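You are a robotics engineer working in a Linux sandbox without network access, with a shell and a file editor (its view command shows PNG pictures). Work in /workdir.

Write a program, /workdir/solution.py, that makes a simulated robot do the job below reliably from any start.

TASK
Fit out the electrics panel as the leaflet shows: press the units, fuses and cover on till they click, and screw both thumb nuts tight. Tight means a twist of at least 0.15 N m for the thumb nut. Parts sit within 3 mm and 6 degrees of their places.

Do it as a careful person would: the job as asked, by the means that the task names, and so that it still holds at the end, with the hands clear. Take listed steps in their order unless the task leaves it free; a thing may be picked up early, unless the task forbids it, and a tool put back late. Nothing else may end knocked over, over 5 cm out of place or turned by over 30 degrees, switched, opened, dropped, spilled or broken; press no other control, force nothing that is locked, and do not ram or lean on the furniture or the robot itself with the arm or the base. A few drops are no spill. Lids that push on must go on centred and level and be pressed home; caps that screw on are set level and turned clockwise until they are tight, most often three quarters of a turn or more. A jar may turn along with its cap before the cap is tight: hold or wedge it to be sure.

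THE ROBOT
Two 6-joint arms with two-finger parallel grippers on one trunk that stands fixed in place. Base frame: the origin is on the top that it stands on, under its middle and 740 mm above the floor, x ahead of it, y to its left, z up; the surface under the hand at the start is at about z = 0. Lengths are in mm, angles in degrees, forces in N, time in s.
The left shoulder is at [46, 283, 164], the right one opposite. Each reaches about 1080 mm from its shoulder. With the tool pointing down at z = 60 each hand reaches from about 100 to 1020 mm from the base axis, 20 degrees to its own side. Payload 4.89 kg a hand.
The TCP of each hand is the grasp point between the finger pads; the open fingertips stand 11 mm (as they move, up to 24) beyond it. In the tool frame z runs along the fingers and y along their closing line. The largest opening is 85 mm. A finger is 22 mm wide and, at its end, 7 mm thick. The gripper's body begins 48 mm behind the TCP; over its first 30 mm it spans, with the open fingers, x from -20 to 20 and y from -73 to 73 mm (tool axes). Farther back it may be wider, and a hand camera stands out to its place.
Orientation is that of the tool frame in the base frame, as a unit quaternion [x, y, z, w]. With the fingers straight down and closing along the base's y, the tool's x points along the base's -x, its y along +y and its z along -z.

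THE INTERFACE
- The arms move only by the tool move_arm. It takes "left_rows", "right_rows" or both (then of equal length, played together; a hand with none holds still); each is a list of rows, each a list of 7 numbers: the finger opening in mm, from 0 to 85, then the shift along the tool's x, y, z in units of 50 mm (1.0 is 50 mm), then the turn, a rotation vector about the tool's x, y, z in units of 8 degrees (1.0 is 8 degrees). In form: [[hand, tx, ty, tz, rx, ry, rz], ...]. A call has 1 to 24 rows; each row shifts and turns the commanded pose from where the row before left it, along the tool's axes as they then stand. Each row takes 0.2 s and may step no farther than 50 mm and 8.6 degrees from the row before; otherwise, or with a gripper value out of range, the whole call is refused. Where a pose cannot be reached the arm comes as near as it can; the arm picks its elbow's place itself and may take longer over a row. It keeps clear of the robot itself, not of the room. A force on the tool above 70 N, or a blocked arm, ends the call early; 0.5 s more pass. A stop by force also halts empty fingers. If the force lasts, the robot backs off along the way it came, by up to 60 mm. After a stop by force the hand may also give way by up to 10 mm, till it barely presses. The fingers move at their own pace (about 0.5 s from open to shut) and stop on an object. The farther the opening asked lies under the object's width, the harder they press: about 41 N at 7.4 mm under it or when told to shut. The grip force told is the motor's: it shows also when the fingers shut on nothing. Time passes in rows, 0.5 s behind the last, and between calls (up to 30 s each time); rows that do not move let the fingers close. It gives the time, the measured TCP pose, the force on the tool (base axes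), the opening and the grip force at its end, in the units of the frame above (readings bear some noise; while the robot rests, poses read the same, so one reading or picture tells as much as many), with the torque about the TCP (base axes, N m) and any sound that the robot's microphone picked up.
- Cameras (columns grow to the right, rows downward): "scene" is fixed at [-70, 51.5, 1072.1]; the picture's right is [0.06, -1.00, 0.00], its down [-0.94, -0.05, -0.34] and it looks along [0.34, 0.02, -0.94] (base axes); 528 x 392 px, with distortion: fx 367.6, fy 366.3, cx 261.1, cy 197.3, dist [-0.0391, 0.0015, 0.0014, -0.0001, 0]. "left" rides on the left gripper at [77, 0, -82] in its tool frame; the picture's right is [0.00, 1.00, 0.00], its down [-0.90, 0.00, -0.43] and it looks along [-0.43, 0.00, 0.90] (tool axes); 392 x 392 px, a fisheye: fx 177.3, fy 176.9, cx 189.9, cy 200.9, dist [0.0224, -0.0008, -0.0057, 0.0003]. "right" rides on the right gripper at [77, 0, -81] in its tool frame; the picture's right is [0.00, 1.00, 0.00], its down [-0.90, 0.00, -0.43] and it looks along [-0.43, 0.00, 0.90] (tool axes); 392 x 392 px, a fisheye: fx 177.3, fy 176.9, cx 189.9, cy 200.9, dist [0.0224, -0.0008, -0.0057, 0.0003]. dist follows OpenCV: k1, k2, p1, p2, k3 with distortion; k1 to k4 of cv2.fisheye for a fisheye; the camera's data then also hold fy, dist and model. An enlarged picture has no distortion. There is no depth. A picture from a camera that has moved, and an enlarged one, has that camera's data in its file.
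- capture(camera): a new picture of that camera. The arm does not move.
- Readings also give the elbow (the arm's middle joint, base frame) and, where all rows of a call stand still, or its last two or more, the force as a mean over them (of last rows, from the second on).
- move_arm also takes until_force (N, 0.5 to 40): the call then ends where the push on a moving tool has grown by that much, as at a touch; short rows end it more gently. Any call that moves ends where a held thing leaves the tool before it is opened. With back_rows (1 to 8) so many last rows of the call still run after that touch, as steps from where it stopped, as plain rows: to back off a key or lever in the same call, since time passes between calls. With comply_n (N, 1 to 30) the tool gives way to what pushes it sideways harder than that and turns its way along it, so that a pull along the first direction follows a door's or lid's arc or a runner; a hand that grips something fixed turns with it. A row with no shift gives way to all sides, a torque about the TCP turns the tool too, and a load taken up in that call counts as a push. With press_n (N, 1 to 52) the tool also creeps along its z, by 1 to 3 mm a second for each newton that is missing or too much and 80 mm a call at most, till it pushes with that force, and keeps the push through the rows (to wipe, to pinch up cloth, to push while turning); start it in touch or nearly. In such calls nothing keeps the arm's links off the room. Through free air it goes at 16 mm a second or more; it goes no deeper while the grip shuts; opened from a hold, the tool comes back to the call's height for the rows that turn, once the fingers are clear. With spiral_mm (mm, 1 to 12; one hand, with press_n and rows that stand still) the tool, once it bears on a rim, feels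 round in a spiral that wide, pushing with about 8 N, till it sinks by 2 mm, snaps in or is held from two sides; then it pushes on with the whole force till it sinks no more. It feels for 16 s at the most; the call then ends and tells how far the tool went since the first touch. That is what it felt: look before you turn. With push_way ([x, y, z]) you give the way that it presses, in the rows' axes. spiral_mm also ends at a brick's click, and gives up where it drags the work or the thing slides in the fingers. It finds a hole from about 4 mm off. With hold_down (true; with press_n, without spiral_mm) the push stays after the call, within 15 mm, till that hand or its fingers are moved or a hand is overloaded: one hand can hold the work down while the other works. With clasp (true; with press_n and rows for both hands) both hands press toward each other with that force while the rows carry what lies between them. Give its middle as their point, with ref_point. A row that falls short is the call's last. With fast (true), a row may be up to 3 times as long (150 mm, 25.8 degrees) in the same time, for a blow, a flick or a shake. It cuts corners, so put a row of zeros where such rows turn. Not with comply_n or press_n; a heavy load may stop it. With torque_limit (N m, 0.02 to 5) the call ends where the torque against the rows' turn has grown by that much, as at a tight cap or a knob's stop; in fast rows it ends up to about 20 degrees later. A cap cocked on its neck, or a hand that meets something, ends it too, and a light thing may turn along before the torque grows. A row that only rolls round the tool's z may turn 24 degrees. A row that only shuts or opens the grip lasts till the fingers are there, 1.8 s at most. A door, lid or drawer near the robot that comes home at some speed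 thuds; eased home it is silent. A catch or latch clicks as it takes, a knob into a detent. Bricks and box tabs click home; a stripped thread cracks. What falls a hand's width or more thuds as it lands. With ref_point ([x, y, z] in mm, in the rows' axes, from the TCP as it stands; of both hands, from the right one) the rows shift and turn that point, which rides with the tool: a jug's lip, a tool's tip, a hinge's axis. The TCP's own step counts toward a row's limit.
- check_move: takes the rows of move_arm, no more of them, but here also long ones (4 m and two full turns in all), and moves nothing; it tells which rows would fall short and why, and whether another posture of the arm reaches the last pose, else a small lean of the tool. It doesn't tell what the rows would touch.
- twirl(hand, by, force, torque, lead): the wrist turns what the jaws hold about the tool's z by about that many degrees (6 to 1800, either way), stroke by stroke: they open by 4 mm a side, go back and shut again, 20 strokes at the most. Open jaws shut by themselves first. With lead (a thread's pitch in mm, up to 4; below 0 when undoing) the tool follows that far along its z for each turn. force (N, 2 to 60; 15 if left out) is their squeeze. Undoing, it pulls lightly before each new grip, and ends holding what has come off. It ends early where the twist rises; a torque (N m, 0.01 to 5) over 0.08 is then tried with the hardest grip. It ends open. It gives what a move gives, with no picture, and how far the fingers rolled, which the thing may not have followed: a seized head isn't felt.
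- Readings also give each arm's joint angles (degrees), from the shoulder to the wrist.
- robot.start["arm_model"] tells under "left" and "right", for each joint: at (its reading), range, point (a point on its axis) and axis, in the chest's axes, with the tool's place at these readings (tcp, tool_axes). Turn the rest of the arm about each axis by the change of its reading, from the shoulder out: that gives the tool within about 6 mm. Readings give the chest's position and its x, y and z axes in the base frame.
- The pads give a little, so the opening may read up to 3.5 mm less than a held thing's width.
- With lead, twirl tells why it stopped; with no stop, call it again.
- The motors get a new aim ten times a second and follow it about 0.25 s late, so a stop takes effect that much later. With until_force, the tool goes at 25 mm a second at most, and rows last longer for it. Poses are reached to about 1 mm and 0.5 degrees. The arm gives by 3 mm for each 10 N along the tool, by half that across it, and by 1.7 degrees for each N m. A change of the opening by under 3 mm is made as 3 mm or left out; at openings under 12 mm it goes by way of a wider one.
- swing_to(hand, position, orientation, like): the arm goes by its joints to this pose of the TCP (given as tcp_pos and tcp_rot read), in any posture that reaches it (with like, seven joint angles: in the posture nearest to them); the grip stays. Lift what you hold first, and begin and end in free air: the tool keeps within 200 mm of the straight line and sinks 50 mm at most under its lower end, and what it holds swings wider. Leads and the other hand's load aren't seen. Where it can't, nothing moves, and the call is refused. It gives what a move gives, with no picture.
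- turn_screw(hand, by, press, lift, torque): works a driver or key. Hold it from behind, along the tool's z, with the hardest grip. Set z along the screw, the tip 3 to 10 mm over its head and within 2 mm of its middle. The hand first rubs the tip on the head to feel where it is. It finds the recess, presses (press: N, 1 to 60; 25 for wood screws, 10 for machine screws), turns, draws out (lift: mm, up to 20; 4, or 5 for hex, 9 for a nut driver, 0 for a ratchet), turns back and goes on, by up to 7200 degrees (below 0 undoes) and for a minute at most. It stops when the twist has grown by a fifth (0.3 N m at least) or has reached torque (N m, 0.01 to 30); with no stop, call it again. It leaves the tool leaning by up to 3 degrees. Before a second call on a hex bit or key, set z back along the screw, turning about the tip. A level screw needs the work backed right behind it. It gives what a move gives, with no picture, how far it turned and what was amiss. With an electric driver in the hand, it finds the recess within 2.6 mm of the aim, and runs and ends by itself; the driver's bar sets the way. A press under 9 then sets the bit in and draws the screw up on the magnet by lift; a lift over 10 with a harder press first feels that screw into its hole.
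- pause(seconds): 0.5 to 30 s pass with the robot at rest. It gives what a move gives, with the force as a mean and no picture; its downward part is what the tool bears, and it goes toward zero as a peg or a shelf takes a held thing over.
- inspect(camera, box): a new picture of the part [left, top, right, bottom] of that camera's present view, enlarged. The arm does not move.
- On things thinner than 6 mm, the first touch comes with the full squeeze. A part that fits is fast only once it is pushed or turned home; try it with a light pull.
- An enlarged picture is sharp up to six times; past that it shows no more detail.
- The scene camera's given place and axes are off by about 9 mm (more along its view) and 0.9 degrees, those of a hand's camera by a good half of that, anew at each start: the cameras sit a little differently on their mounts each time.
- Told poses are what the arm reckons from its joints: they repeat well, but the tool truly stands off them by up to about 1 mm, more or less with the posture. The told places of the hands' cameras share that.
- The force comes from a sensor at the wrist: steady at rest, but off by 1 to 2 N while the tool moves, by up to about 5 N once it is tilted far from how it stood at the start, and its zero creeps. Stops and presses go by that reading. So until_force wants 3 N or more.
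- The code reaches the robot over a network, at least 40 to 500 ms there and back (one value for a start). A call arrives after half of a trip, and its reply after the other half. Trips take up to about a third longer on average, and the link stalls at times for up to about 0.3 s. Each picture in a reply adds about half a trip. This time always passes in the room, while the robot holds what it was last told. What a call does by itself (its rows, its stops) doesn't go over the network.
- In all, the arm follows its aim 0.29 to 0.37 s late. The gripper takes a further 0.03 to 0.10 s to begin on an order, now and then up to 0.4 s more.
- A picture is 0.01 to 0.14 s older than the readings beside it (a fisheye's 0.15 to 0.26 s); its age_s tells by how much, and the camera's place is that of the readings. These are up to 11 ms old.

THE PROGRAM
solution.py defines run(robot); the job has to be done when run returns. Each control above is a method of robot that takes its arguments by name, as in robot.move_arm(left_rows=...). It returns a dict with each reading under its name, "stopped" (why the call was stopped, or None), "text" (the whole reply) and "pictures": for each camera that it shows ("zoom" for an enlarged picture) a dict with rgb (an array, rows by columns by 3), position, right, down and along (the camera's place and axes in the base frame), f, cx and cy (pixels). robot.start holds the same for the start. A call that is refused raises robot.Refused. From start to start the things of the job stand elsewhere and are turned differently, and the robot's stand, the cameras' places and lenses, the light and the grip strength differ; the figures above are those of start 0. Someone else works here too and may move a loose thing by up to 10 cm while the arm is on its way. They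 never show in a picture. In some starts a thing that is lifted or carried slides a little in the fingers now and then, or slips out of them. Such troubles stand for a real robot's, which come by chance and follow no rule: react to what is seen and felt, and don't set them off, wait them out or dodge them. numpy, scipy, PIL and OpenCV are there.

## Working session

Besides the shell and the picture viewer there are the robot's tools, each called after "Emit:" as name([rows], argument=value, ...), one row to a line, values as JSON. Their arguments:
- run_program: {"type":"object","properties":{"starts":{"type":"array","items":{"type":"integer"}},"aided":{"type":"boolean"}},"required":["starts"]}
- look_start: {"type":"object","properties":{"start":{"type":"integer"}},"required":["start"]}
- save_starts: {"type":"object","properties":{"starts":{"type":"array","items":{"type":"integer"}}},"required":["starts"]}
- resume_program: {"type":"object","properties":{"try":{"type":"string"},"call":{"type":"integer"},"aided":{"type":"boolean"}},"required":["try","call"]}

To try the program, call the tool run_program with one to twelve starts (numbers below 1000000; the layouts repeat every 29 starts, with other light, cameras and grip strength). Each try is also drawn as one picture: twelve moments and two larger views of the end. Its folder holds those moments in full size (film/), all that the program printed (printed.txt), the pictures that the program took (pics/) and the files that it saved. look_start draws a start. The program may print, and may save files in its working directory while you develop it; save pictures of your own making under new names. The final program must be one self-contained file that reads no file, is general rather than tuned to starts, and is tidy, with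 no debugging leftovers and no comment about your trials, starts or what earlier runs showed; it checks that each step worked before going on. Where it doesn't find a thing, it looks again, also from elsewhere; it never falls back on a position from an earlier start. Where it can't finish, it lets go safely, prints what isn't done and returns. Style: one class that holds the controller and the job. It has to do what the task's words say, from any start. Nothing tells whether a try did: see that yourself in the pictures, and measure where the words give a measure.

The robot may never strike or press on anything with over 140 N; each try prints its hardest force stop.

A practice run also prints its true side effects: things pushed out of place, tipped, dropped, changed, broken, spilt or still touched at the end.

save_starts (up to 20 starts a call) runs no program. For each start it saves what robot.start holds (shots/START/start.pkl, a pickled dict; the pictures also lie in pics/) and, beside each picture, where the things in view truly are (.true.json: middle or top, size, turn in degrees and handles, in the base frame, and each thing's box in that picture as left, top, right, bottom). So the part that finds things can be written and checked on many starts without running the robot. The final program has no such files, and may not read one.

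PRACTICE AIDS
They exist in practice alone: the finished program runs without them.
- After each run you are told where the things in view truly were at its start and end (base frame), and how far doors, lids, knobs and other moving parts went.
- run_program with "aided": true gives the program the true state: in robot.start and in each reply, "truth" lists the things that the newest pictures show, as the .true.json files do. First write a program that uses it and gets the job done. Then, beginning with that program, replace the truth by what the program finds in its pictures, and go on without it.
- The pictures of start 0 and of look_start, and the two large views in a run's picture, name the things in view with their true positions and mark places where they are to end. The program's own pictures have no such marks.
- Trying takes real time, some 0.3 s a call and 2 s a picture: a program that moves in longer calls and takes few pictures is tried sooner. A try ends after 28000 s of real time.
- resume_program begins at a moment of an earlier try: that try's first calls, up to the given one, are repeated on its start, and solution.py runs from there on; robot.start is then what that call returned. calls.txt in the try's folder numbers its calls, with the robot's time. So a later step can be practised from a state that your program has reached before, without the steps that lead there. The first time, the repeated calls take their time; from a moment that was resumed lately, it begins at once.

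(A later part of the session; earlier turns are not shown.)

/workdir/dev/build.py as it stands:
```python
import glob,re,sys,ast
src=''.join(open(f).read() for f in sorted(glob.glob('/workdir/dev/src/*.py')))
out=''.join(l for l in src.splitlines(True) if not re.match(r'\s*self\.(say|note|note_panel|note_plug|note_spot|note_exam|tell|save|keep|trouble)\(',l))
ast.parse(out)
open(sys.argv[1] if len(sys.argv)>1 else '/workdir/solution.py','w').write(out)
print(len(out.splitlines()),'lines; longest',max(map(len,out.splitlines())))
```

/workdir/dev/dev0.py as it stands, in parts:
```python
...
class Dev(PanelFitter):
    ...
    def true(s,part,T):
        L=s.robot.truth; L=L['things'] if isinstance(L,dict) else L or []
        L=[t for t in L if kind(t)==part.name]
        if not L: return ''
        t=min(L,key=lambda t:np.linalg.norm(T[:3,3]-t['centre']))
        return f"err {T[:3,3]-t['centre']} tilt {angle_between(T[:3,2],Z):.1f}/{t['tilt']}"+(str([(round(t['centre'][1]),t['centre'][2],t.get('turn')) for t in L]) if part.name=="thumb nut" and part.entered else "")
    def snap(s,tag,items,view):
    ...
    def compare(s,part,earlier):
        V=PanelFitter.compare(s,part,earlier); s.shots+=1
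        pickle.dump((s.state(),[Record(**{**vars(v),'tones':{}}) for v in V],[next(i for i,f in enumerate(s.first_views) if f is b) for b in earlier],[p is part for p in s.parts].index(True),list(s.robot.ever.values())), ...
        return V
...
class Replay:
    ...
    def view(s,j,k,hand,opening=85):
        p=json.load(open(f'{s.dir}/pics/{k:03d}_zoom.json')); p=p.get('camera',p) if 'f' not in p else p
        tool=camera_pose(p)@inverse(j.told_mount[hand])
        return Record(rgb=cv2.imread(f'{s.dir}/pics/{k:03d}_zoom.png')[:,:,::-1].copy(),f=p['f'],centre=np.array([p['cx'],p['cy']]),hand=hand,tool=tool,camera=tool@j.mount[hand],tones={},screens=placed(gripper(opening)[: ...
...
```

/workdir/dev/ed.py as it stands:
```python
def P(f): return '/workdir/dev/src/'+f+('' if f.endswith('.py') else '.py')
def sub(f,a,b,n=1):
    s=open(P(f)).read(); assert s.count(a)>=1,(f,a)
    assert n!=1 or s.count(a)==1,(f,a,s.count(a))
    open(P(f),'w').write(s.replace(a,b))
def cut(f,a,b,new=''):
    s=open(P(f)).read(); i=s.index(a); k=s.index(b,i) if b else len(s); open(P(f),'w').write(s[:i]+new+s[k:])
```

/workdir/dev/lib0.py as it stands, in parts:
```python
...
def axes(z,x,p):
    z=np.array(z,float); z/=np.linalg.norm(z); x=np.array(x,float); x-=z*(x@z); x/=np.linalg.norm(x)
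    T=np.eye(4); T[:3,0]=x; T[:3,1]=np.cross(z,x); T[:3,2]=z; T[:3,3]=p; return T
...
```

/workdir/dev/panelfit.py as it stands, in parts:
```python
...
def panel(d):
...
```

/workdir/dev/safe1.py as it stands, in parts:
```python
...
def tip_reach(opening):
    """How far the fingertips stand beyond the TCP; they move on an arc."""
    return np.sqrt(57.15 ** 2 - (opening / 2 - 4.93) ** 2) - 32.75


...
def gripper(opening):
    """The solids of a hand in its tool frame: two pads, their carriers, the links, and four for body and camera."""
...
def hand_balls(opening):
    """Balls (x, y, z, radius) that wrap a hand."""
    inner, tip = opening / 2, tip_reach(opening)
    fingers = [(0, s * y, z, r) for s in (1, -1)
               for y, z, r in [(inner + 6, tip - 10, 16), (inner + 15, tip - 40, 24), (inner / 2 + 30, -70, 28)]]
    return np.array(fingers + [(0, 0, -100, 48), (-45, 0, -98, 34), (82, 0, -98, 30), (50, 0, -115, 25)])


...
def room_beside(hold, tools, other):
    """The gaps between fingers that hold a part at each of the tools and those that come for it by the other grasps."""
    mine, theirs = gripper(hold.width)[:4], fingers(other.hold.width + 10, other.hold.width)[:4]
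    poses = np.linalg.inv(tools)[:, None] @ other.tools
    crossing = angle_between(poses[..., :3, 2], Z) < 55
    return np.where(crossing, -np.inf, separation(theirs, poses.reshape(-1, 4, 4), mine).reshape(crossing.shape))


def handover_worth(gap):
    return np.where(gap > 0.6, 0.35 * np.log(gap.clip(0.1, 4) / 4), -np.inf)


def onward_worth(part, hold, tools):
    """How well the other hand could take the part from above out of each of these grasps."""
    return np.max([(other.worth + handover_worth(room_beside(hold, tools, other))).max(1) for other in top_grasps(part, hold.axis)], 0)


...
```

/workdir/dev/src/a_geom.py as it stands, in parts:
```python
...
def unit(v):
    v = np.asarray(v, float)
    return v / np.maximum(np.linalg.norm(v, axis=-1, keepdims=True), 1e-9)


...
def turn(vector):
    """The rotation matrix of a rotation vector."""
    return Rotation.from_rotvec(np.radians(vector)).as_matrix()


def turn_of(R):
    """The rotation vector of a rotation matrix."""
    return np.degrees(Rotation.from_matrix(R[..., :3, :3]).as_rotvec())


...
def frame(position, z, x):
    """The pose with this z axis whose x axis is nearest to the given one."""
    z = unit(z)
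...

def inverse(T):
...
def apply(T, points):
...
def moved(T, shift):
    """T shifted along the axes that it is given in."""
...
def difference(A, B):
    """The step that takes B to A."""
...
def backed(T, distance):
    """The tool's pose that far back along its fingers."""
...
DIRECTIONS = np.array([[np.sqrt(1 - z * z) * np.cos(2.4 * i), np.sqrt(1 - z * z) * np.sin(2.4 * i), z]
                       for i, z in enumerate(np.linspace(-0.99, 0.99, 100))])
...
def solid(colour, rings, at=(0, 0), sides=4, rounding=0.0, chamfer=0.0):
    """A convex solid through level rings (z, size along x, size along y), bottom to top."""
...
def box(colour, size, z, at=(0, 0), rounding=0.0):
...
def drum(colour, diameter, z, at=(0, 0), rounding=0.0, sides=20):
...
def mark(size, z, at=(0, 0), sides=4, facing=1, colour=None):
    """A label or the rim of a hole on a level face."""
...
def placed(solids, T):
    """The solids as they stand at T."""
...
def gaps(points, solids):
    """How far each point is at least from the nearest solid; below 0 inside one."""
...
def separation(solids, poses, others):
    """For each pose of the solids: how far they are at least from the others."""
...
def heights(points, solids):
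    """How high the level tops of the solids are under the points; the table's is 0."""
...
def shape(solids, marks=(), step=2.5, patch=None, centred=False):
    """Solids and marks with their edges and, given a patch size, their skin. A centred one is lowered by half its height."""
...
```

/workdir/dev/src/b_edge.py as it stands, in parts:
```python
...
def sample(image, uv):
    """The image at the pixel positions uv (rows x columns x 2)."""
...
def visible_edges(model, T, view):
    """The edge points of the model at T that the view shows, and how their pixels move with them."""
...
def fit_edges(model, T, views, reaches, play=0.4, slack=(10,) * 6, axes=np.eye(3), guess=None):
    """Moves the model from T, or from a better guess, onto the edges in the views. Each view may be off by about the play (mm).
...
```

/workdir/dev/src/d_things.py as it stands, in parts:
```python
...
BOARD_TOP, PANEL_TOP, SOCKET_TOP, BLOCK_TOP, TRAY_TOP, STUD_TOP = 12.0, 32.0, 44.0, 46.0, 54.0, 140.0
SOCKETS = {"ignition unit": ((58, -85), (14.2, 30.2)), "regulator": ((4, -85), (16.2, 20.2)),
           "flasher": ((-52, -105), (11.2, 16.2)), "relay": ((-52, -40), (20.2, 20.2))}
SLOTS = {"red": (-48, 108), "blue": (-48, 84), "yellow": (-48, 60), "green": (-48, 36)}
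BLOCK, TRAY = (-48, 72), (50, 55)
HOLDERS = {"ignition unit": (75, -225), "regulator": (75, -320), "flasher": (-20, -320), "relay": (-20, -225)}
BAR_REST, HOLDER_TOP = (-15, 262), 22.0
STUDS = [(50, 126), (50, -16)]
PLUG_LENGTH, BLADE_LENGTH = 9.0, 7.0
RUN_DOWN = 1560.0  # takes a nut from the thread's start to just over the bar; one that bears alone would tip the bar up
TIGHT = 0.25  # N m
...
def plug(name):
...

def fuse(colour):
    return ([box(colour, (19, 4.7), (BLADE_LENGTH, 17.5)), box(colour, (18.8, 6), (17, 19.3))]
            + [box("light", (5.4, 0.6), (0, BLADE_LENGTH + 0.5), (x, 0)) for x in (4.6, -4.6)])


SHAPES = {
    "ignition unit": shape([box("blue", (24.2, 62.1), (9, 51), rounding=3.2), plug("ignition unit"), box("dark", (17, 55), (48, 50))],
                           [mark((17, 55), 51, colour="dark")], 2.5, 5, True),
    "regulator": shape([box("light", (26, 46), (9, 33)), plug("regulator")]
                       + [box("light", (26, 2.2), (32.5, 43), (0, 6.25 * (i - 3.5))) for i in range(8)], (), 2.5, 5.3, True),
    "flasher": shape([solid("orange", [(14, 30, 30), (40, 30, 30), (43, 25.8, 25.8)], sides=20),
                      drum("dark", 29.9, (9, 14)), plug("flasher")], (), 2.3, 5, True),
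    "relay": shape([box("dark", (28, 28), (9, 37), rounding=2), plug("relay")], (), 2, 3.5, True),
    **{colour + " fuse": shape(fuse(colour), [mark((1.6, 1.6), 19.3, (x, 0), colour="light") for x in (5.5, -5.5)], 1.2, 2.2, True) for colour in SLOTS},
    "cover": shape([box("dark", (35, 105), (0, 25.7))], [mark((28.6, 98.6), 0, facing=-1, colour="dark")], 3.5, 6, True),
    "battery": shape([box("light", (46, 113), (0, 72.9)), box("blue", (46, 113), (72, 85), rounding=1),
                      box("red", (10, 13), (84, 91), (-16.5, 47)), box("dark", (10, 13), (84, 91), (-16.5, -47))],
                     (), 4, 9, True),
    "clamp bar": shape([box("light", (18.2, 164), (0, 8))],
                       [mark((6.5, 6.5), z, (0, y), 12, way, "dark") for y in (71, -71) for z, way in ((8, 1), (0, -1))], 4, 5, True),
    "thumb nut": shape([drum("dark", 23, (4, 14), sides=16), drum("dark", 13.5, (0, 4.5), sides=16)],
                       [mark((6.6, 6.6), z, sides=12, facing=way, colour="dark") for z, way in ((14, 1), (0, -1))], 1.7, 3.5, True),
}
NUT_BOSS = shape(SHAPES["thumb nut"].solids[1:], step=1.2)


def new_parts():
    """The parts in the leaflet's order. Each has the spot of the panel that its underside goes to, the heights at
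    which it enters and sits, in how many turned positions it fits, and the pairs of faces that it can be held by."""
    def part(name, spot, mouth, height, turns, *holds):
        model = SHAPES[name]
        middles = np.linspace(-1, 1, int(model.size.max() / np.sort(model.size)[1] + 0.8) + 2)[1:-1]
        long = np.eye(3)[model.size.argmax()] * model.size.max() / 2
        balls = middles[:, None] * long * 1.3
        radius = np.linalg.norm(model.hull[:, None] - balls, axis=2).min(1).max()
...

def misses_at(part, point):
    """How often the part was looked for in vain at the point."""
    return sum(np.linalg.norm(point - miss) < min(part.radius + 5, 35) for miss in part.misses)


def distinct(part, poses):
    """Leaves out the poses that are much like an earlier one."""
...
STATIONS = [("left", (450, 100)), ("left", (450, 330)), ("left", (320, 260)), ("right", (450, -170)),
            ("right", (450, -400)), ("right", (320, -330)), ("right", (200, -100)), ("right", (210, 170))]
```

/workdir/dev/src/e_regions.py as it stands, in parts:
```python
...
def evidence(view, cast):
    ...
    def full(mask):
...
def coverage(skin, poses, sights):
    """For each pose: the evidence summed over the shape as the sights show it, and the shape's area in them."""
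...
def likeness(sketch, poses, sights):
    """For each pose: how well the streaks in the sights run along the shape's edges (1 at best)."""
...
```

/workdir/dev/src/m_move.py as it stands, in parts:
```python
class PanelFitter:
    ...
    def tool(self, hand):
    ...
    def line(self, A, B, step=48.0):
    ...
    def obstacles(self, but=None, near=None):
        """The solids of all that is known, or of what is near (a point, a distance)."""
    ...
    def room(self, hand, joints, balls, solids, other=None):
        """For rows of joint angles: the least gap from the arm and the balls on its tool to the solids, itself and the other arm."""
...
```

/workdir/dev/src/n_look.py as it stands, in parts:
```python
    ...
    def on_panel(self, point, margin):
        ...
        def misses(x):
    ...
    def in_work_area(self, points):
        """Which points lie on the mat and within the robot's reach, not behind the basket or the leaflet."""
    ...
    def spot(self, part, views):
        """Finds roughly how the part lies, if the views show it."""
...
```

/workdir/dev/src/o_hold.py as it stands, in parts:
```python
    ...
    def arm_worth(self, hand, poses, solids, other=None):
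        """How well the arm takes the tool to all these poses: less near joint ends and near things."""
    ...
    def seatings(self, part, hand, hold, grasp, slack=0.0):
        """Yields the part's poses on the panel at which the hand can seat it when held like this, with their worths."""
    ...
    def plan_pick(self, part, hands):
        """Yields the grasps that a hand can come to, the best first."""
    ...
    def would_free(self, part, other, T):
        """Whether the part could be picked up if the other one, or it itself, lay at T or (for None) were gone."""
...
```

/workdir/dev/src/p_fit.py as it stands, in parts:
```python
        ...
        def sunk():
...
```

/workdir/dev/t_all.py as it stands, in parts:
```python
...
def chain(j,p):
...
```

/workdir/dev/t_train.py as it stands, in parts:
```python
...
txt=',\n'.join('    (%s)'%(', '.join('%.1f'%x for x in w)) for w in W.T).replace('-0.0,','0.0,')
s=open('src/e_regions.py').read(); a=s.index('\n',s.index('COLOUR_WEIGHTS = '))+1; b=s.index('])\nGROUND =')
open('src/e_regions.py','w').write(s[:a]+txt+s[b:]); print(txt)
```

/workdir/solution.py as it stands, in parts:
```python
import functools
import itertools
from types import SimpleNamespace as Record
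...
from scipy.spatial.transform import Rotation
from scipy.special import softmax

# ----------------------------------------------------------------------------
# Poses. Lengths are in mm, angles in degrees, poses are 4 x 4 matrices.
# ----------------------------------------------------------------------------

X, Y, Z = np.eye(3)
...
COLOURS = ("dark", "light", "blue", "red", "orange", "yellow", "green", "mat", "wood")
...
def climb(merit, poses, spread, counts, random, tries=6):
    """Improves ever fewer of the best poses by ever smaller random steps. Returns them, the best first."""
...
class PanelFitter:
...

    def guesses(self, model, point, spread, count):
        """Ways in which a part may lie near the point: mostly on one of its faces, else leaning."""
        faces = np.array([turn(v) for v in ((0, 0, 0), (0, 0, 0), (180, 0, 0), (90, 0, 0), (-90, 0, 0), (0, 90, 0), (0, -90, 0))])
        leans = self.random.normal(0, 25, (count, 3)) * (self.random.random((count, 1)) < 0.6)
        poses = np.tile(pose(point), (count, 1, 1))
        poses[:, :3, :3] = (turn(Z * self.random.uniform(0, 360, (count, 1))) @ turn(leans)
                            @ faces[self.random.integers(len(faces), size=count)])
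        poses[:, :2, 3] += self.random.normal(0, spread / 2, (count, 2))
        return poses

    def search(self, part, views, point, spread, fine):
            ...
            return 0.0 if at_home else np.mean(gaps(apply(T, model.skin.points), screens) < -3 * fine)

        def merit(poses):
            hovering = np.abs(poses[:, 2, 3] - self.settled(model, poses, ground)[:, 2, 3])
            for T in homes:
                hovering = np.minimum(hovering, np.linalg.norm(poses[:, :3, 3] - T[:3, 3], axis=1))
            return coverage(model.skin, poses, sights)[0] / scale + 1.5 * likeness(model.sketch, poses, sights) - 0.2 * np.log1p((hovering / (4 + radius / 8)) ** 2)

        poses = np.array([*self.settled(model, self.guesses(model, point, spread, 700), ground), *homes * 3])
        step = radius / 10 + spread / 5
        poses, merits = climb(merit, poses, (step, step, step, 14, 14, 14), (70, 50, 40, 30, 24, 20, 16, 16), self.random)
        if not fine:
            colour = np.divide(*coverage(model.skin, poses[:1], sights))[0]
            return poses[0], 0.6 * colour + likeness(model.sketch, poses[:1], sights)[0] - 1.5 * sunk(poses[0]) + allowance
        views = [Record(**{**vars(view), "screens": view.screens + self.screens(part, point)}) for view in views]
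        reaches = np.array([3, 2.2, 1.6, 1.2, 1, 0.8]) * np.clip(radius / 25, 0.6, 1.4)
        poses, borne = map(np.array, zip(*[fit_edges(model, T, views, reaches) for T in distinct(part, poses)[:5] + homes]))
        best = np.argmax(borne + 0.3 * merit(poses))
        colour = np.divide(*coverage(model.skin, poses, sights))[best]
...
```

```bash
cd /workdir/dev; sed -i "s/t.get('turn')/t.get('yaw')/" dev0.py; cp -r src /tmp/src_before; cat > wrap.py <<'EOF'
import tokenize,io,glob,re,ast,sys
W=120; DEV=r'\s*self\.(say|note|note_panel|note_plug|note_spot|note_exam|tell|save|keep|trouble)\('
PRI={'for':0,',':6,'if':3,'else':3,'or':2,'and':4,'|':8,'&':9,'+':10,'-':10,'*':22,'/':22,'@':26}
def once(text,skip):
    lines=text.split('\n'); stack=[]; cands={}; prev=None
    for t in tokenize.generate_tokens(io.StringIO('if 1:\n'*0+text).readline):
        r,c=t.start
        if t.type in(tokenize.NL,tokenize.NEWLINE,tokenize.COMMENT): prev=t; continue
        if stack and prev and prev.end[0]==r and t.string not in ')]}':
            key=',' if prev.string==',' else t.string if t.string in PRI and t.string!=',' and c>prev.end[1] and prev.string not in PRI and prev.string not in('=','<','>') else None
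            if key and not stack[-1][2]: cands.setdefault(r,[]).append((c,stack[-1][1]+1,len(stack),PRI[key]))
        if t.type==tokenize.OP and t.string in '([{' or t.type==tokenize.FSTRING_START:
            stack.append([r,c,t.type==tokenize.FSTRING_START or bool(stack and stack[-1][2])])
        elif t.type==tokenize.OP and t.string in ')]}' or t.type==tokenize.FSTRING_END: stack.pop()
        prev=t
    for i,l in enumerate(lines):
        if len(l)>W and not re.match(DEV,l) and l not in skip:
            ok=[(30*d+p-c/12,c,ind) for c,ind,d,p in cands.get(i+1,[]) if len(l[:c].rstrip())<=W and ind+len(l)-c<=W and c>ind+12 and ind<64]
            if not ok or min(ok)[0]>62: skip.add(l); continue
            _,c,ind=min(ok); lines[i:i+1]=[l[:c].rstrip(),' '*ind+l[c:]]
            if l.lstrip().startswith(('if ','elif ')) and ind==len(l)-len(l.lstrip())+4: lines[i+1]='    '+lines[i+1]
            return '\n'.join(lines)
    return None
for f in sorted(glob.glob('src/*.py')):
    s=open(f).read(); skip=set()
    while (n:=once(s,skip)) is not None: s=n
    open(f,'w').write(s)
    for i,l in enumerate(s.split('\n')):
        if l in skip: print(f[4:5],i+1,l.strip())
EOF
python build.py /tmp/before.py; python wrap.py; python build.py /tmp/after.py; python -c "
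import ast; print(ast.dump(ast.parse(open('/tmp/before.py').read()))==ast.dump(ast.parse(open('/tmp/after.py').read())))"
```

```text
2228 lines; longest 174
a 109 levels = [np.array([p[k] + chamfer * unit(p[(k + way) % sides] - p[k]) for k in range(sides) for way in (-1, 1)])
a 159 return unit(np.vstack([np.diff(s.corners[-1, :s.corners.shape[1] // 2 + 1], axis=0), s.corners[1, 0] - s.corners[0, 0]]))
a 242 lengths = np.array([edge_trust(e, way)[0] * ~hidden(points, 1000 * way, solids) * np.linalg.norm(np.cross(e.ways, way), axis=1)
a 277 """Solids and marks with their edges and, given a patch size, their skin. A centred one is lowered by half its height."""
b 96 """Moves the model from T, or from a better guess, onto the edges in the views. Each view may be off by about the play (mm).
c 128 return shape([solid(colour, [(tip - back, width, b - a) for back, width in ((37.5, 22), (4.7, 22), (1.4, 19.2), (0, 12.6))],
d 57 "ignition unit": shape([box("blue", (24.2, 62.1), (9, 51), rounding=3.2), plug("ignition unit"), box("dark", (17, 55), (48, 50))],
d 65 **{colour + " fuse": shape(fuse(colour), [mark((1.6, 1.6), 19.3, (x, 0), colour="light") for x in (5.5, -5.5)], 1.2, 2.2, True) for colour in SLOTS},
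d 72 [mark((6.5, 6.5), z, (0, y), 12, way, "dark") for y in (71, -71) for z, way in ((8, 1), (0, -1))], 4, 5, True),
d 109 *[part(colour + " fuse", spot, BLOCK_TOP, BLOCK_TOP - BLADE_LENGTH, 2, hold(90, 6, 19, 7, 19.3), hold(0, 19, 4.7, 7, 19.3))
e 94 """The view, in which only those colours and edges count that are not the parts' and have come since the earlier view."""
m 114 """What may hide the part's edges near the point. The board is taken a little lower, as the part may rest on it."""
m 125 """For rows of joint angles: the least gap from the arm and the balls on its tool to the solids, itself and the other arm."""
m 159 extra = ends[0] + shares * (ends[1] - ends[0]) + self.random.normal(0, 35, (count, 6)) * self.random.random((count, 1))
n 81 return [views[i] for i in sorted(np.argsort([np.linalg.norm(view.ball[0] - point) + view.ball[1] for view in views])[:count])]
n 164 faces = np.array([turn(v) for v in ((0, 0, 0), (0, 0, 0), (180, 0, 0), (90, 0, 0), (-90, 0, 0), (0, 90, 0), (0, -90, 0))])
n 195 return coverage(model.skin, poses, sights)[0] / scale + 1.5 * likeness(model.sketch, poses, sights) - 0.2 * np.log1p((hovering / (4 + radius / 8)) ** 2)
n 207 poses, borne = map(np.array, zip(*[fit_edges(model, T, views, reaches) for T in distinct(part, poses)[:5] + homes]))
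n 309 self.spot(part, self.compare(part, [view for view in self.first_views[2 * len(STATIONS):] if view.hand == hand]))
o 77 """The gaps between the fingers, as they let go at these poses on the panel, and all that is fitted before the part."""
o 86 grasps = np.array([frame(Z * (part.shape.size[2] / 2 - bite + tip_reach(hold.width)), -Z, np.cross(hold.axis, -Z))
o 216 outside = line[np.argmax(self.room(hand, joints, hand_balls(plan.opening), self.obstacles(but=part)).clip(None, 12))]
o 264 """Poses at which the shut fingertips rest on the part, flat or with one edge. The roomy and upright ones come first."""
o 272 tools[:, :3, 3] = body[0].corners.mean((0, 1)) + np.c_[astray, np.zeros(count)] - np.einsum("nij,nj->ni", tools[:, :3, :3], tips)
o 276 worth = room.clip(None, 8) / 8 - np.abs(leans) / 30 - np.abs(under[:, 0]) / 10 - np.linalg.norm(astray, axis=1) / 4
o 280 """Free ways for the part to slide and turn on its ground, each as a series of motions. Those to roomy spots come first."""
o 296 if room.min() > min(room[0] - 0.5, 0) and room[-1] > 0 and np.ptp(grounds) < 1 and self.in_work_area((centre + shift)[None])[0]:
o 302 """A hand, its pose on the part, and motions that take the part to where it can be picked up, or toward there."""
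o 309 goals = list(itertools.islice((T for T in itertools.chain(ends[:200], onward) if self.would_free(part, part, T)), 6))
o 345 """A hand, its grasp on a terminal of the battery that lies on its side, and motions that tip it onto its foot."""
o 483 if worth <= max(best[0], least - 1.5) or separation(gripper(hold.width + 12), (part.in_hand @ grasp)[None], gripper(part.hold.width)[-4:])[0] < 10:
2294 lines; longest 164
True
```

```bash
cd /workdir/dev; python - <<'EOF'
from ed import *
sub('a_geom','''        levels = [np.array([p[k] + chamfer * unit(p[(k + way) % sides] - p[k]) for k in range(sides) for way in (-1, 1)])
                  for p in levels]''','''        cuts = [(k, (k + way) % sides) for k in range(sides) for way in (-1, 1)]
        levels = [np.array([p[k] + chamfer * unit(p[toward] - p[k]) for k, toward in cuts]) for p in levels]''')
sub('a_geom','''        return unit(np.vstack([np.diff(s.corners[-1, :s.corners.shape[1] // 2 + 1], axis=0), s.corners[1, 0] - s.corners[0, 0]]))''',
'''        half_ring = s.corners[-1, :s.corners.shape[1] // 2 + 1]
        return unit(np.vstack([np.diff(half_ring, axis=0), s.corners[1, 0] - s.corners[0, 0]]))''')
sub('a_geom',''' * np.linalg.norm(np.cross(e.ways, way), axis=1)
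                        for way in DIRECTIONS])''','''
                        * np.linalg.norm(np.cross(e.ways, way), axis=1) for way in DIRECTIONS])''')
sub('a_geom','and, given a patch size, their skin. A centred one is lowered by half its height.','and, given a patch size, their skin.\n    A centred one is lowered by half its height.')
sub('b_edge','''onto the edges in the views. Each view may be off by about the play (mm).

    The slack tells how far T may be off, in shifts along and turns about the axes.
    Returns the pose''','''onto the edges in the views.

    Each view may be off by about the play (mm). The slack tells how far T may be off, in shifts along and turns about
    the axes. Returns the pose''')
sub('c_arm','''    return shape([solid(colour, [(tip - back, width, b - a) for back, width in ((37.5, 22), (4.7, 22), (1.4, 19.2), (0, 12.6))],
                        (0, s * (inner + (a + b) / 2)))''','''    profile = ((37.5, 22), (4.7, 22), (1.4, 19.2), (0, 12.6))
    return shape([solid(colour, [(tip - back, width, b - a) for back, width in profile], (0, s * (inner + (a + b) / 2)))''')
cut('d_things','def fuse(colour):','NUT_BOSS','''def fuse(colour):
    return shape([box(colour, (19, 4.7), (BLADE_LENGTH, 17.5)), box(colour, (18.8, 6), (17, 19.3))]
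                 + [box("light", (5.4, 0.6), (0, BLADE_LENGTH + 0.5), (x, 0)) for x in (4.6, -4.6)],
                 [mark((1.6, 1.6), 19.3, (x, 0), colour="light") for x in (5.5, -5.5)], 1.2, 2.2, True)


SHAPES = {
    "ignition unit": shape(
        [box("blue", (24.2, 62.1), (9, 51), rounding=3.2), plug("ignition unit"), box("dark", (17, 55), (48, 50))],
        [mark((17, 55), 51, colour="dark")], 2.5, 5, True),
    "regulator": shape(
        [box("light", (26, 46), (9, 33)), plug("regulator")]
        + [box("light", (26, 2.2), (32.5, 43), (0, 6.25 * (i - 3.5))) for i in range(8)], (), 2.5, 5.3, True),
    "flasher": shape(
        [solid("orange", [(14, 30, 30), (40, 30, 30), (43, 25.8, 25.8)], sides=20), drum("dark", 29.9, (9, 14)),
         plug("flasher")], (), 2.3, 5, True),
    "relay": shape([box("dark", (28, 28), (9, 37), rounding=2), plug("relay")], (), 2, 3.5, True),
    **{colour + " fuse": fuse(colour) for colour in SLOTS},
    "cover": shape(
        [box("dark", (35, 105), (0, 25.7))], [mark((28.6, 98.6), 0, facing=-1, colour="dark")], 3.5, 6, True),
    "battery": shape(
        [box("light", (46, 113), (0, 72.9)), box("blue", (46, 113), (72, 85), rounding=1),
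         box("red", (10, 13), (84, 91), (-16.5, 47)), box("dark", (10, 13), (84, 91), (-16.5, -47))], (), 4, 9, True),
    "clamp bar": shape(
        [box("light", (18.2, 164), (0, 8))],
        [mark((6.5, 6.5), z, (0, y), 12, way, "dark") for y in (71, -71) for z, way in ((8, 1), (0, -1))], 4, 5, True),
    "thumb nut": shape(
        [drum("dark", 23, (4, 14), sides=16), drum("dark", 13.5, (0, 4.5), sides=16)],
        [mark((6.6, 6.6), z, sides=12, facing=way, colour="dark") for z, way in ((14, 1), (0, -1))], 1.7, 3.5, True),
}
''')
cut('d_things','def new_parts():','def misses_at','''def new_part(name, spot, mouth, height, turns, *holds):
    """A part with the spot of the panel that its underside goes to, the heights at which it enters and sits,
    in how many turned positions it fits, and the pairs of faces that it can be held by."""
    model, middle = SHAPES[name], Z * SHAPES[name].size[2] / 2
    shares = np.linspace(-1, 1, int(model.size.max() / np.sort(model.size)[1] + 0.8) + 2)[1:-1]
    balls = shares[:, None] * np.eye(3)[model.size.argmax()] * model.size.max() * 0.65
    radius = np.linalg.norm(model.hull[:, None] - balls, axis=2).min(1).max()
    return Record(
        name=name, shape=model, radius=np.linalg.norm(model.hull, axis=1).max(), holds=holds,
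        balls=np.c_[balls, np.full(len(balls), radius)], home=pose(HOMES[name] + middle) if name in HOMES else None,
        seat=pose((*spot, height) + middle), depth=mouth - height,
        turns=[pose(rotation=turn(Z * angle)) for angle in range(0, 360, 360 // turns)],
        clicks=name not in ("battery", "clamp bar", "thumb nut"),
        pose=None, examined=False, last_at=None, misses=[],  # what is known of where it lies
        hand=None, hold=None, in_hand=None,  # how it is held
        entered=False, fitted=False, tight=False, worked_from=None, picks=0, passes=0, snags=0)  # how far it has come


def new_parts():
    """The parts in the leaflet's order."""
    def hold(bearing, width, breadth, low, high):
        return Record(axis=turn(Z * bearing) @ X, width=width, breadth=breadth, low=low, high=high, deepest=np.inf)

    def plug_in(name, turns, *holds):
        return new_part(name, SOCKETS[name][0], SOCKET_TOP, SOCKET_TOP - PLUG_LENGTH, turns, *holds)

    return [plug_in("ignition unit", 2, hold(0, 24, 56, 12, 49), hold(90, 62, 18, 12, 49)),
            plug_in("regulator", 2, hold(0, 26, 46, 9, 43), hold(90, 46, 26, 9, 43)),
            plug_in("flasher", 2, hold(0, 30, 0, 9, 40)),
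            plug_in("relay", 4, hold(0, 28, 24, 11, 35), hold(90, 28, 24, 11, 35)),
            *[new_part(colour + " fuse", spot, BLOCK_TOP, BLOCK_TOP - BLADE_LENGTH, 2,
                       hold(90, 6, 19, 7, 19.3), hold(0, 19, 4.7, 7, 19.3)) for colour, spot in SLOTS.items()],
            new_part("cover", BLOCK, BLOCK_TOP, 37.5, 2, hold(0, 35, 105, 0, 25.5)),
            new_part("battery", TRAY, TRAY_TOP, PANEL_TOP, 1, hold(0, 46, 113, 0, 85)),
            new_part("clamp bar", TRAY, STUD_TOP, PANEL_TOP + 85, 2, hold(0, 18, 164, 0, 8)),
            *[new_part("thumb nut", spot, STUD_TOP, PANEL_TOP + 93, 12, hold(0, 23, 0, 4, 14)) for spot in STUDS]]


''')
sub('d_things','''RUN_DOWN =''','''HOMES = {**{name: (*at, HOLDER_TOP - PLUG_LENGTH) for name, at in HOLDERS.items()},
         "clamp bar": (*BAR_REST, HOLDER_TOP)}  # where the board offers a part a rest
RUN_DOWN =''')
sub('e_regions','''"""The view, in which only those colours and edges count that are not the parts' and have come since the earlier view."""''','''"""The view with only those colours and edges that have come since the earlier view and are not the parts'."""''')
sub('m_move','''What may hide the part's edges near the point. The board is taken a little lower, as the part may rest on it.''','''What may hide the part's edges near the point. Floors are taken a little lower, as it may rest on them.''')
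sub('m_move','''"""For rows of joint angles: the least gap from the arm and the balls on its tool to the solids, itself and the other arm."""''','''"""For rows of joint angles: the least gap from the arm and the balls on its tool to the solids,
        to itself and to the other arm."""''')
sub('m_move','''            extra = ends[0] + shares * (ends[1] - ends[0]) + self.random.normal(0, 35, (count, 6)) * self.random.random((count, 1))
''','''            detours = self.random.normal(0, 35, (count, 6)) * self.random.random((count, 1))
            extra = ends[0] + shares * (ends[1] - ends[0]) + detours
''')
sub('n_look','''        return [views[i] for i in sorted(np.argsort([np.linalg.norm(view.ball[0] - point) + view.ball[1] for view in views])[:count])]''',
'''        ranks = np.argsort([np.linalg.norm(view.ball[0] - point) + view.ball[1] for view in views])
        return [views[i] for i in sorted(ranks[:count])]''')
sub('n_look','''        faces = np.array([turn(v) for v in ((0, 0, 0), (0, 0, 0), (180, 0, 0), (90, 0, 0), (-90, 0, 0), (0, 90, 0), (0, -90, 0))])''','''        faces = turn([0 * X, 0 * X, 180 * X, 90 * X, -90 * X, 90 * Y, -90 * Y])''')
sub('n_look','''            return coverage(model.skin, poses, sights)[0] / scale + 1.5 * likeness(model.sketch, poses, sights) - 0.2 * np.log1p((hovering / (4 + radius / 8)) ** 2)''',
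'''            return (coverage(model.skin, poses, sights)[0] / scale + 1.5 * likeness(model.sketch, poses, sights)
                    - 0.2 * np.log1p((hovering / (4 + radius / 8)) ** 2))''')
sub('n_look','''        poses, borne = map(np.array, zip(*[fit_edges(model, T, views, reaches) for T in distinct(part, poses)[:5] + homes]))''',
'''        fits = [fit_edges(model, T, views, reaches) for T in distinct(part, poses)[:5] + homes]
        poses, borne = map(np.array, zip(*fits))''')
sub('n_look','''                self.spot(part, self.compare(part, [view for view in self.first_views[2 * len(STATIONS):] if view.hand == hand]))''',
'''                of_panel = [view for view in self.first_views[2 * len(STATIONS):] if view.hand == hand]
                self.spot(part, self.compare(part, of_panel))''')
sub('o_hold','The gaps between the fingers, as they let go at these poses on the panel, and all that is fitted before the part.','The gaps from the fingers, as they let go at these poses on the panel, to all that is fitted earlier.')
sub('o_hold','''            grasps = np.array([frame(Z * (part.shape.size[2] / 2 - bite + tip_reach(hold.width)), -Z, np.cross(hold.axis, -Z))
                               for bite in bites])''','''            top = part.shape.size[2] / 2 + tip_reach(hold.width)
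            grasps = np.array([frame(Z * (top - bite), -Z, np.cross(hold.axis, -Z)) for bite in bites])''')
sub('o_hold','''            outside = line[np.argmax(self.room(hand, joints, hand_balls(plan.opening), self.obstacles(but=part)).clip(None, 12))]''',
'''            rooms = self.room(hand, joints, hand_balls(plan.opening), self.obstacles(but=part))
            outside = line[np.argmax(rooms.clip(None, 12))]''')
sub('o_hold','Poses at which the shut fingertips rest on the part, flat or with one edge. The roomy and upright ones come first.','Poses at which the shut fingertips rest on the part, flat or by an edge; roomy and upright ones first.')
sub('o_hold','''        tools[:, :3, 3] = body[0].corners.mean((0, 1)) + np.c_[astray, np.zeros(count)] - np.einsum("nij,nj->ni", tools[:, :3, :3], tips)''',
'''        targets = body[0].corners.mean((0, 1)) + np.c_[astray, np.zeros(count)]
        tools[:, :3, 3] = targets - np.einsum("nij,nj->ni", tools[:, :3, :3], tips)''')
sub('o_hold','''        worth = room.clip(None, 8) / 8 - np.abs(leans) / 30 - np.abs(under[:, 0]) / 10 - np.linalg.norm(astray, axis=1) / 4''',
'''        worth = (room.clip(None, 8) / 8 - np.abs(leans) / 30 - np.abs(under[:, 0]) / 10
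                 - np.linalg.norm(astray, axis=1) / 4)''')
sub('o_hold','Free ways for the part to slide and turn on its ground, each as a series of motions. Those to roomy spots come first.','Free ways for the part to slide and turn on its ground, as series of motions; those to roomy spots first.')
sub('o_hold','''            if room.min() > min(room[0] - 0.5, 0) and room[-1] > 0 and np.ptp(grounds) < 1 and self.in_work_area((centre + shift)[None])[0]:''',
'''            free = room.min() > min(room[0] - 0.5, 0) and room[-1] > 0
            if free and np.ptp(grounds) < 1 and self.in_work_area((centre + shift)[None])[0]:''')
sub('o_hold','A hand, its pose on the part, and motions that take the part to where it can be picked up, or toward there.','A hand, its pose on the part, and motions that take the part to, or toward, where it can be picked up.')
sub('o_hold','''        goals = list(itertools.islice((T for T in itertools.chain(ends[:200], onward) if self.would_free(part, part, T)), 6))''',
'''        freed = (T for T in itertools.chain(ends[:200], onward) if self.would_free(part, part, T))
        goals = list(itertools.islice(freed, 6))''')
sub('o_hold','A hand, its grasp on a terminal of the battery that lies on its side, and motions that tip it onto its foot.','A hand, its grasp on a terminal of the battery that lies on its side, and motions that stand it up.')
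sub('o_hold','''            if worth <= max(best[0], least - 1.5) or separation(gripper(hold.width + 12), (part.in_hand @ grasp)[None], gripper(part.hold.width)[-4:])[0] < 10:''',
'''            gap = separation(gripper(hold.width + 12), (part.in_hand @ grasp)[None], gripper(part.hold.width)[-4:])[0]
            if worth <= max(best[0], least - 1.5) or gap < 10:''')
EOF
python wrap.py; python build.py /tmp/after.py; diff /tmp/before.py /tmp/after.py | grep '^>' | cut -c3- | awk '{ if (length(prev)>0 && match($0,/^ */) && RLENGTH>30) {print prev; print}; prev=$0}' | head -150
```

```text
2315 lines; longest 120
    now, then = evidence(view, cast), np.array([cv2.dilate(sample(one, uv), np.ones((5, 5)))
                                                for one in evidence(before, cast)])
        skin, solids, m = part.shape.skin, placed(part.shape.solids,
                                                  part.pose), visible_edges(part.shape, part.pose, view)
        for yaw, bearing, slant, farther in itertools.product(range(0, 360, 30), (0, -50, 50, -95, 95), (28, 12),
                                                              (0, 80)):
            return np.concatenate([difference(tool @ mount @ there, T) / ([0.6] * 3 + [0.12] * 3)
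                                   for tool, there in seen]
                                   for tool, there in seen]
                                  + [x[:6] / ([8] * 3 + [0.7] * 3)]
                                  + [x[:6] / ([8] * 3 + [0.7] * 3)]
                                  + [(apply(mount @ there, tips) - tips).ravel() / 0.15 for there in pads])
            return poses[0], 0.6 * colour + likeness(model.sketch, poses[:1],
                                                     sights)[0] - 1.5 * sunk(poses[0]) + allowance
        return poses[best], min(borne[best] + 0.5 * colour, 2.4 * borne[best],
                                0.8 + 2 * colour) - 2 * sunk(poses[best]) + allowance
        grounded = heights(points, [s for s in solids
                                    if s.corners[..., 2].max() < 130]) >= points[..., 2] - clearance - 0.1
            return flipped if fit_edges(NUT_BOSS, flipped, views, (1, 0.7, 0.6, 0.5), 0.3,
                                        (0.4,) * 6)[1] > 0.22 else upright
                             for turned in part.turns[:4]]) > 0.3
                                      separation(gripper(w), grasps, part.shape.solids))
        return np.array(openings)[beside.argmax(0)], np.where(best > 1.5, 0.6 * np.log(best.clip(1, 6) / 6),
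                                                              -np.inf), above[-1]
                        yield Record(worth=total[i], hold=hold, grasp=g.tools[keep[i]], opening=openings[i],
                                     above=above[i], direct=direct)
                if spare > 0 and (not option.direct
                                  or any(self.seatings(part, option.hand, option.hold, option.grasp))):
        return itertools.islice(itertools.takewhile(lambda plan: plan.worth > -7 - part.snags / 2,
                                                    self.plan_pick(part, hands)), 20)
        return 1.5 * np.log(np.clip(gaps(point + 3 * Z, walls) - part.radius + 10, 1,
                                    80)) + min(bases, 330) / 100 + min(bases, 210) / 15
        short = itertools.product(bearings + self.random.uniform(0, 20), (9, 20, 36, 60, 95),
                                  (0, 22, -22, 45, -45, 68, -68, 90))
        long = itertools.product(turn_of(self.panel["left"])[2] + np.add.outer([0, 90, 180, 270], [-3, 0, 3]).ravel(),
                                 (150, 200, 250, 330), [0])
            motions = np.array([pose(centre + share * shift, turn(Z * share * angle)) @ pose(-centre)
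                                for share in shares])
                over = np.array([backed(moved(motion @ T, 12 * Z), back) for motion in motions[[0, -1]]
                                 for back in (0, 25, 50, 100)])
        for terminal, side, lag, slide in itertools.product(battery.shape.solids[2:], (1, -1), (0, 15, 30),
                                                            (-25, 0, 25, 50)):
            room = min(separation(battery.shape.solids, np.array([standing, *(tilts[4::4] @ battery.pose)]),
                                  others).min(),
        point, bottom = np.array([290, 60 * side, 310]), apply(part.in_hand,
                                                               -Z * (part.shape.size[2] - PLUG_LENGTH) / 2)
                worth = g.worth + handover_worth(room_beside(part.hold, held_by[None],
                                                             g)[0]) + onward_worth(part, hold, g.tools)
                R = turn(self.random.normal(0, 14, 3)) @ frame((0, 0, 0), Y,
                                                               -Z)[:3, :3] @ frame((0, 0, 0), across, down)[:3, :3].T
                total = worth + self.arm_worth(giver, [A, backed(A, 50)],
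                                               solids) - P[2, 3] / 400 - 0.4 * self.on_panel(P[:3, 3], 25)
            part.worked_from, seat = (hand, pose(self.tool(hand)[:3, 3] * [1, 1, 0] + T[2, 3] * Z,
                                                 T[:3, :3])), moved(seat, Z)
        return np.linalg.norm(misses[0, :3]) < 2.6 and (part.name == "flasher"
                                                        or np.linalg.norm(misses[:, 3:], axis=1).min() < 5)
```

```bash
cd /workdir/dev; cat >> ed.py <<'EOF'
import re
def wsub(f,a,b):
    "replace, matching any white space in a loosely"
    s=open(P(f)).read(); pat=r'\s+'.join(map(re.escape,a.split())); m=re.findall(pat,s); assert len(m)==1,(f,a,len(m))
    open(P(f),'w').write(re.sub(pat,lambda _:b,s))
EOF
python - <<'EOF'
from ed import *
wsub('e_regions','now, then = evidence(view, cast), np.array([cv2.dilate(sample(one, uv), np.ones((5, 5))) for one in evidence(before, cast)])','''now = evidence(view, cast)
    then = np.array([cv2.dilate(sample(one, uv), np.ones((5, 5))) for one in evidence(before, cast)])''')
wsub('e_regions','skin, solids, m = part.shape.skin, placed(part.shape.solids, part.pose), visible_edges(part.shape, part.pose, view)','''skin, solids = part.shape.skin, placed(part.shape.solids, part.pose)
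        m = visible_edges(part.shape, part.pose, view)''')
wsub('n_look','options = [] for yaw, bearing, slant, farther in itertools.product(range(0, 360, 30), (0, -50, 50, -95, 95), (28, 12), (0, 80)):','''options, choices = [], itertools.product(range(0, 360, 30), (0, -50, 50, -95, 95), (28, 12), (0, 80))
        for yaw, bearing, slant, farther in choices:''')
wsub('n_look','''return np.concatenate([difference(tool @ mount @ there, T) / ([0.6] * 3 + [0.12] * 3) for tool, there in seen] + [x[:6] / ([8] * 3 + [0.7] * 3)] + [(apply(mount @ there, tips) - tips).ravel() / 0.15 for there in pads])''',
'''of_panel = [difference(tool @ mount @ there, T) / ([0.6] * 3 + [0.12] * 3) for tool, there in seen]
            of_pads = [(apply(mount @ there, tips) - tips).ravel() / 0.15 for there in pads]
            return np.concatenate([*of_panel, x[:6] / ([8] * 3 + [0.7] * 3), *of_pads])''')
wsub('n_look','''return poses[0], 0.6 * colour + likeness(model.sketch, poses[:1], sights)[0] - 1.5 * sunk(poses[0]) + allowance''',
'''quality = 0.6 * colour + likeness(model.sketch, poses[:1], sights)[0]
            return poses[0], quality - 1.5 * sunk(poses[0]) + allowance''')
wsub('n_look','''return poses[best], min(borne[best] + 0.5 * colour, 2.4 * borne[best], 0.8 + 2 * colour) - 2 * sunk(poses[best]) + allowance''',
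'''quality = min(borne[best] + 0.5 * colour, 2.4 * borne[best], 0.8 + 2 * colour)
        return poses[best], quality - 2 * sunk(poses[best]) + allowance''')
wsub('n_look','''grounded = heights(points, [s for s in solids if s.corners[..., 2].max() < 130]) >= points[..., 2] - clearance - 0.1''',
'''low = [s for s in solids if s.corners[..., 2].max() < 130]
        grounded = heights(points, low) >= points[..., 2] - clearance - 0.1''')
wsub('o_hold','''return flipped if fit_edges(NUT_BOSS, flipped, views, (1, 0.7, 0.6, 0.5), 0.3, (0.4,) * 6)[1] > 0.22 else upright''',
'''_, boss = fit_edges(NUT_BOSS, flipped, views, (1, 0.7, 0.6, 0.5), 0.3, (0.4,) * 6)
            return flipped if boss > 0.22 else upright''')
wsub('o_hold','''return np.array(openings)[beside.argmax(0)], np.where(best > 1.5, 0.6 * np.log(best.clip(1, 6) / 6), -np.inf), above[-1]''',
'''worth = np.where(best > 1.5, 0.6 * np.log(best.clip(1, 6) / 6), -np.inf)
        return np.array(openings)[beside.argmax(0)], worth, above[-1]''')
wsub('o_hold','''if spare > 0 and (not option.direct or any(self.seatings(part, option.hand, option.hold, option.grasp))):''',
'''seatings = self.seatings(part, option.hand, option.hold, option.grasp)
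                if spare > 0 and (not option.direct or any(seatings)):''')
wsub('o_hold','''return itertools.islice(itertools.takewhile(lambda plan: plan.worth > -7 - part.snags / 2, self.plan_pick(part, hands)), 20)''',
'''good = itertools.takewhile(lambda plan: plan.worth > -7 - part.snags / 2, self.plan_pick(part, hands))
        return itertools.islice(good, 20)''')
wsub('o_hold','''return 1.5 * np.log(np.clip(gaps(point + 3 * Z, walls) - part.radius + 10, 1, 80)) + min(bases, 330) / 100 + min(bases, 210) / 15''',
'''room = np.clip(gaps(point + 3 * Z, walls) - part.radius + 10, 1, 80)
        return 1.5 * np.log(room) + min(bases, 330) / 100 + min(bases, 210) / 15''')
wsub('o_hold','''bearings = np.arange(0, 360, 20) short = itertools.product(bearings + self.random.uniform(0, 20), (9, 20, 36, 60, 95), (0, 22, -22, 45, -45, 68, -68, 90))
long = itertools.product(turn_of(self.panel["left"])[2] + np.add.outer([0, 90, 180, 270], [-3, 0, 3]).ravel(), (150, 200, 250, 330), [0])''',
'''bearings = np.arange(0, 360, 20) + self.random.uniform(0, 20)
        along_board = turn_of(self.panel["left"])[2] + np.add.outer([0, 90, 180, 270], [-3, 0, 3]).ravel()
        short = itertools.product(bearings, (9, 20, 36, 60, 95), (0, 22, -22, 45, -45, 68, -68, 90))
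        long = itertools.product(along_board, (150, 200, 250, 330), [0])''')
wsub('o_hold','''for terminal, side, lag, slide in itertools.product(battery.shape.solids[2:], (1, -1), (0, 15, 30), (-25, 0, 25, 50)):''',
'''choices = itertools.product(battery.shape.solids[2:], (1, -1), (0, 15, 30), (-25, 0, 25, 50))
        for terminal, side, lag, slide in choices:''')
wsub('o_hold','''room = min(separation(battery.shape.solids, np.array([standing, *(tilts[4::4] @ battery.pose)]), others).min(),''',
'''stages = np.array([standing, *(tilts[4::4] @ battery.pose)])
            room = min(separation(battery.shape.solids, stages, others).min(),''')
wsub('o_hold','''point, bottom = np.array([290, 60 * side, 310]), apply(part.in_hand, -Z * (part.shape.size[2] - PLUG_LENGTH) / 2)''',
'''point = np.array([290, 60 * side, 310])
        bottom = apply(part.in_hand, -Z * (part.shape.size[2] - PLUG_LENGTH) / 2)''')
wsub('o_hold','''worth = g.worth + handover_worth(room_beside(part.hold, held_by[None], g)[0]) + onward_worth(part, hold, g.tools)''',
'''worth = g.worth + handover_worth(room_beside(part.hold, held_by[None], g)[0])
                worth += onward_worth(part, hold, g.tools)''')
wsub('o_hold','''R = turn(self.random.normal(0, 14, 3)) @ frame((0, 0, 0), Y, -Z)[:3, :3] @ frame((0, 0, 0), across, down)[:3, :3].T''',
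'''facing = frame((0, 0, 0), Y, -Z) @ inverse(frame((0, 0, 0), across, down))
                R = turn(self.random.normal(0, 14, 3)) @ facing[:3, :3]''')
wsub('o_hold','''total = worth + self.arm_worth(giver, [A, backed(A, 50)], solids) - P[2, 3] / 400 - 0.4 * self.on_panel(P[:3, 3], 25)''',
'''total = worth - P[2, 3] / 400 - 0.4 * self.on_panel(P[:3, 3], 25)
                total += self.arm_worth(giver, [A, backed(A, 50)], solids)''')
wsub('p_fit','''part.worked_from, seat = (hand, pose(self.tool(hand)[:3, 3] * [1, 1, 0] + T[2, 3] * Z, T[:3, :3])), moved(seat, Z)''',
'''part.worked_from = hand, pose((*self.tool(hand)[:2, 3], T[2, 3]), T[:3, :3])
            seat = moved(seat, Z)''')
wsub('p_fit','''return np.linalg.norm(misses[0, :3]) < 2.6 and (part.name == "flasher" or np.linalg.norm(misses[:, 3:], axis=1).min() < 5)''',
'''square = part.name == "flasher" or np.linalg.norm(misses[:, 3:], axis=1).min() < 5
        return square and np.linalg.norm(misses[0, :3]) < 2.6''')
EOF
python wrap.py; python build.py /tmp/after.py; cat > lint.py <<'EOF'
import ast,sys,re,builtins,symtable
src=open(sys.argv[1]).read(); t=ast.parse(src)
names=[n.id for n in ast.walk(t) if isinstance(n,ast.Name) and isinstance(n.ctx,ast.Load)]+[n.attr for n in ast.walk(t) if isinstance(n,ast.Attribute)]
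top=set()
for n in t.body:
    if isinstance(n,(ast.FunctionDef,ast.ClassDef)): top.add(n.name)
    elif isinstance(n,ast.Assign): top|={x.id for g in n.targets for x in ast.walk(g) if isinstance(x,ast.Name)}
    elif isinstance(n,(ast.Import,ast.ImportFrom)): top|={a.asname or a.name for a in n.names}
print('unused top',[n for n in top if n not in names and n!='run'])
for f in ast.walk(t):
    if isinstance(f,ast.FunctionDef):
        if f.name not in names and f.name not in('run','__init__'): print('unused def',f.name)
        st={n.id for n in ast.walk(f) if isinstance(n,ast.Name) and isinstance(n.ctx,ast.Store)}|{a.arg for a in f.args.args}
        ld={n.id for n in ast.walk(f) if isinstance(n,ast.Name) and isinstance(n.ctx,ast.Load)}
        if st-ld-{'_','self'}: print(f.name,'unused',st-ld-{'_','self'})
def walk(s):
    for x in s.get_symbols():
        if x.is_global() and x.is_referenced() and x.get_name() not in top and not hasattr(builtins,x.get_name()): print('undefined',s.get_name(),x.get_name())
    for c in s.get_children(): walk(c)
walk(symtable.symtable(src,'s','exec'))
cls=[n for n in t.body if isinstance(n,ast.ClassDef)][0]; meth={f.name for f in cls.body if isinstance(f,ast.FunctionDef)}
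sa=[n for n in ast.walk(cls) if isinstance(n,ast.Attribute) and isinstance(n.value,ast.Name) and n.value.id=='self']
print('unknown self.',{n.attr for n in sa}-meth-{n.attr for n in sa if isinstance(n.ctx,ast.Store)})
L=src.split('\n')
for i,l in enumerate(L):
    if re.match(r'(def|class|@)',l) and not L[i-1].startswith('@') and (L[i-1] or L[i-2] or not L[i-3]): print('blank',i+1,l[:30])
    if l.startswith('# ---') and not L[i-1].startswith('#') and (L[i-1] or L[i-2] or not L[i-3]): print('blank#',i+1)
EOF
python lint.py /tmp/after.py
```

```text
2312 lines; longest 120
unused top []
guesses unused {'model'}
search unused {'merits'}
undefined top i
undefined top z
undefined top s
undefined top rings
undefined top r
undefined top name
undefined top at
undefined top hole
undefined top colour
undefined top x
undefined top y
undefined top side
undefined top size
undefined top way
unknown self. set()
blank# 12
blank# 290
```

```bash
cd /workdir/dev; python - <<'EOF'
from ed import *
sub('n_look','def guesses(self, model, point','def guesses(self, point')
sub('n_look','self.guesses(model, point','self.guesses(point')
wsub('n_look','poses, merits = climb(merit, poses, (step, step, step, 14, 14, 14), (70, 50, 40, 30, 24, 20, 16, 16), self.random)','poses, _ = climb(merit, poses, (step, step, step, 14, 14, 14), (70, 50, 40, 30, 24, 20, 16, 16), self.random)')
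sub('a_geom','import functools\n','''"""Fits out the electrics panel as the leaflet shows.

The hand cameras survey the table and are calibrated on the panel. Each part is found by fitting its known shape to
the pictures, picked up, passed to the other hand if it does not lie upright, and pressed, set or screwed in its place.
A part that is moved or lost on the way is looked for and taken again. The functions at the top do the geometry;
PanelFitter drives the robot and does the job.
"""
import functools
''')
sub('a_geom','import softmax\n\n','import softmax\n\n\n')
s=open(P('b_edge')).read(); open(P('b_edge'),'w').write('\n'+s)
sub('a_geom','''# ----------------------------------------------------------------------------


COLOURS''','''# ----------------------------------------------------------------------------

COLOURS''')
EOF
python build.py; python lint.py /workdir/solution.py | grep -v "undefined top"; grep -n "#" /workdir/solution.py | grep -v "# ---" | cut -c1-20,40-150 | wc -l; (for i in $(seq 1 150); do sleep 15; ps -eo rss,cmd --sort=-rss | awk 'NR>1&&NR<9{printf "%d ", $1/1024} END{print ""}'; done > /tmp/mem.txt 2>&1 &)
```

```text
2319 lines; longest 120
unused top []
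unknown self. set()
31
```

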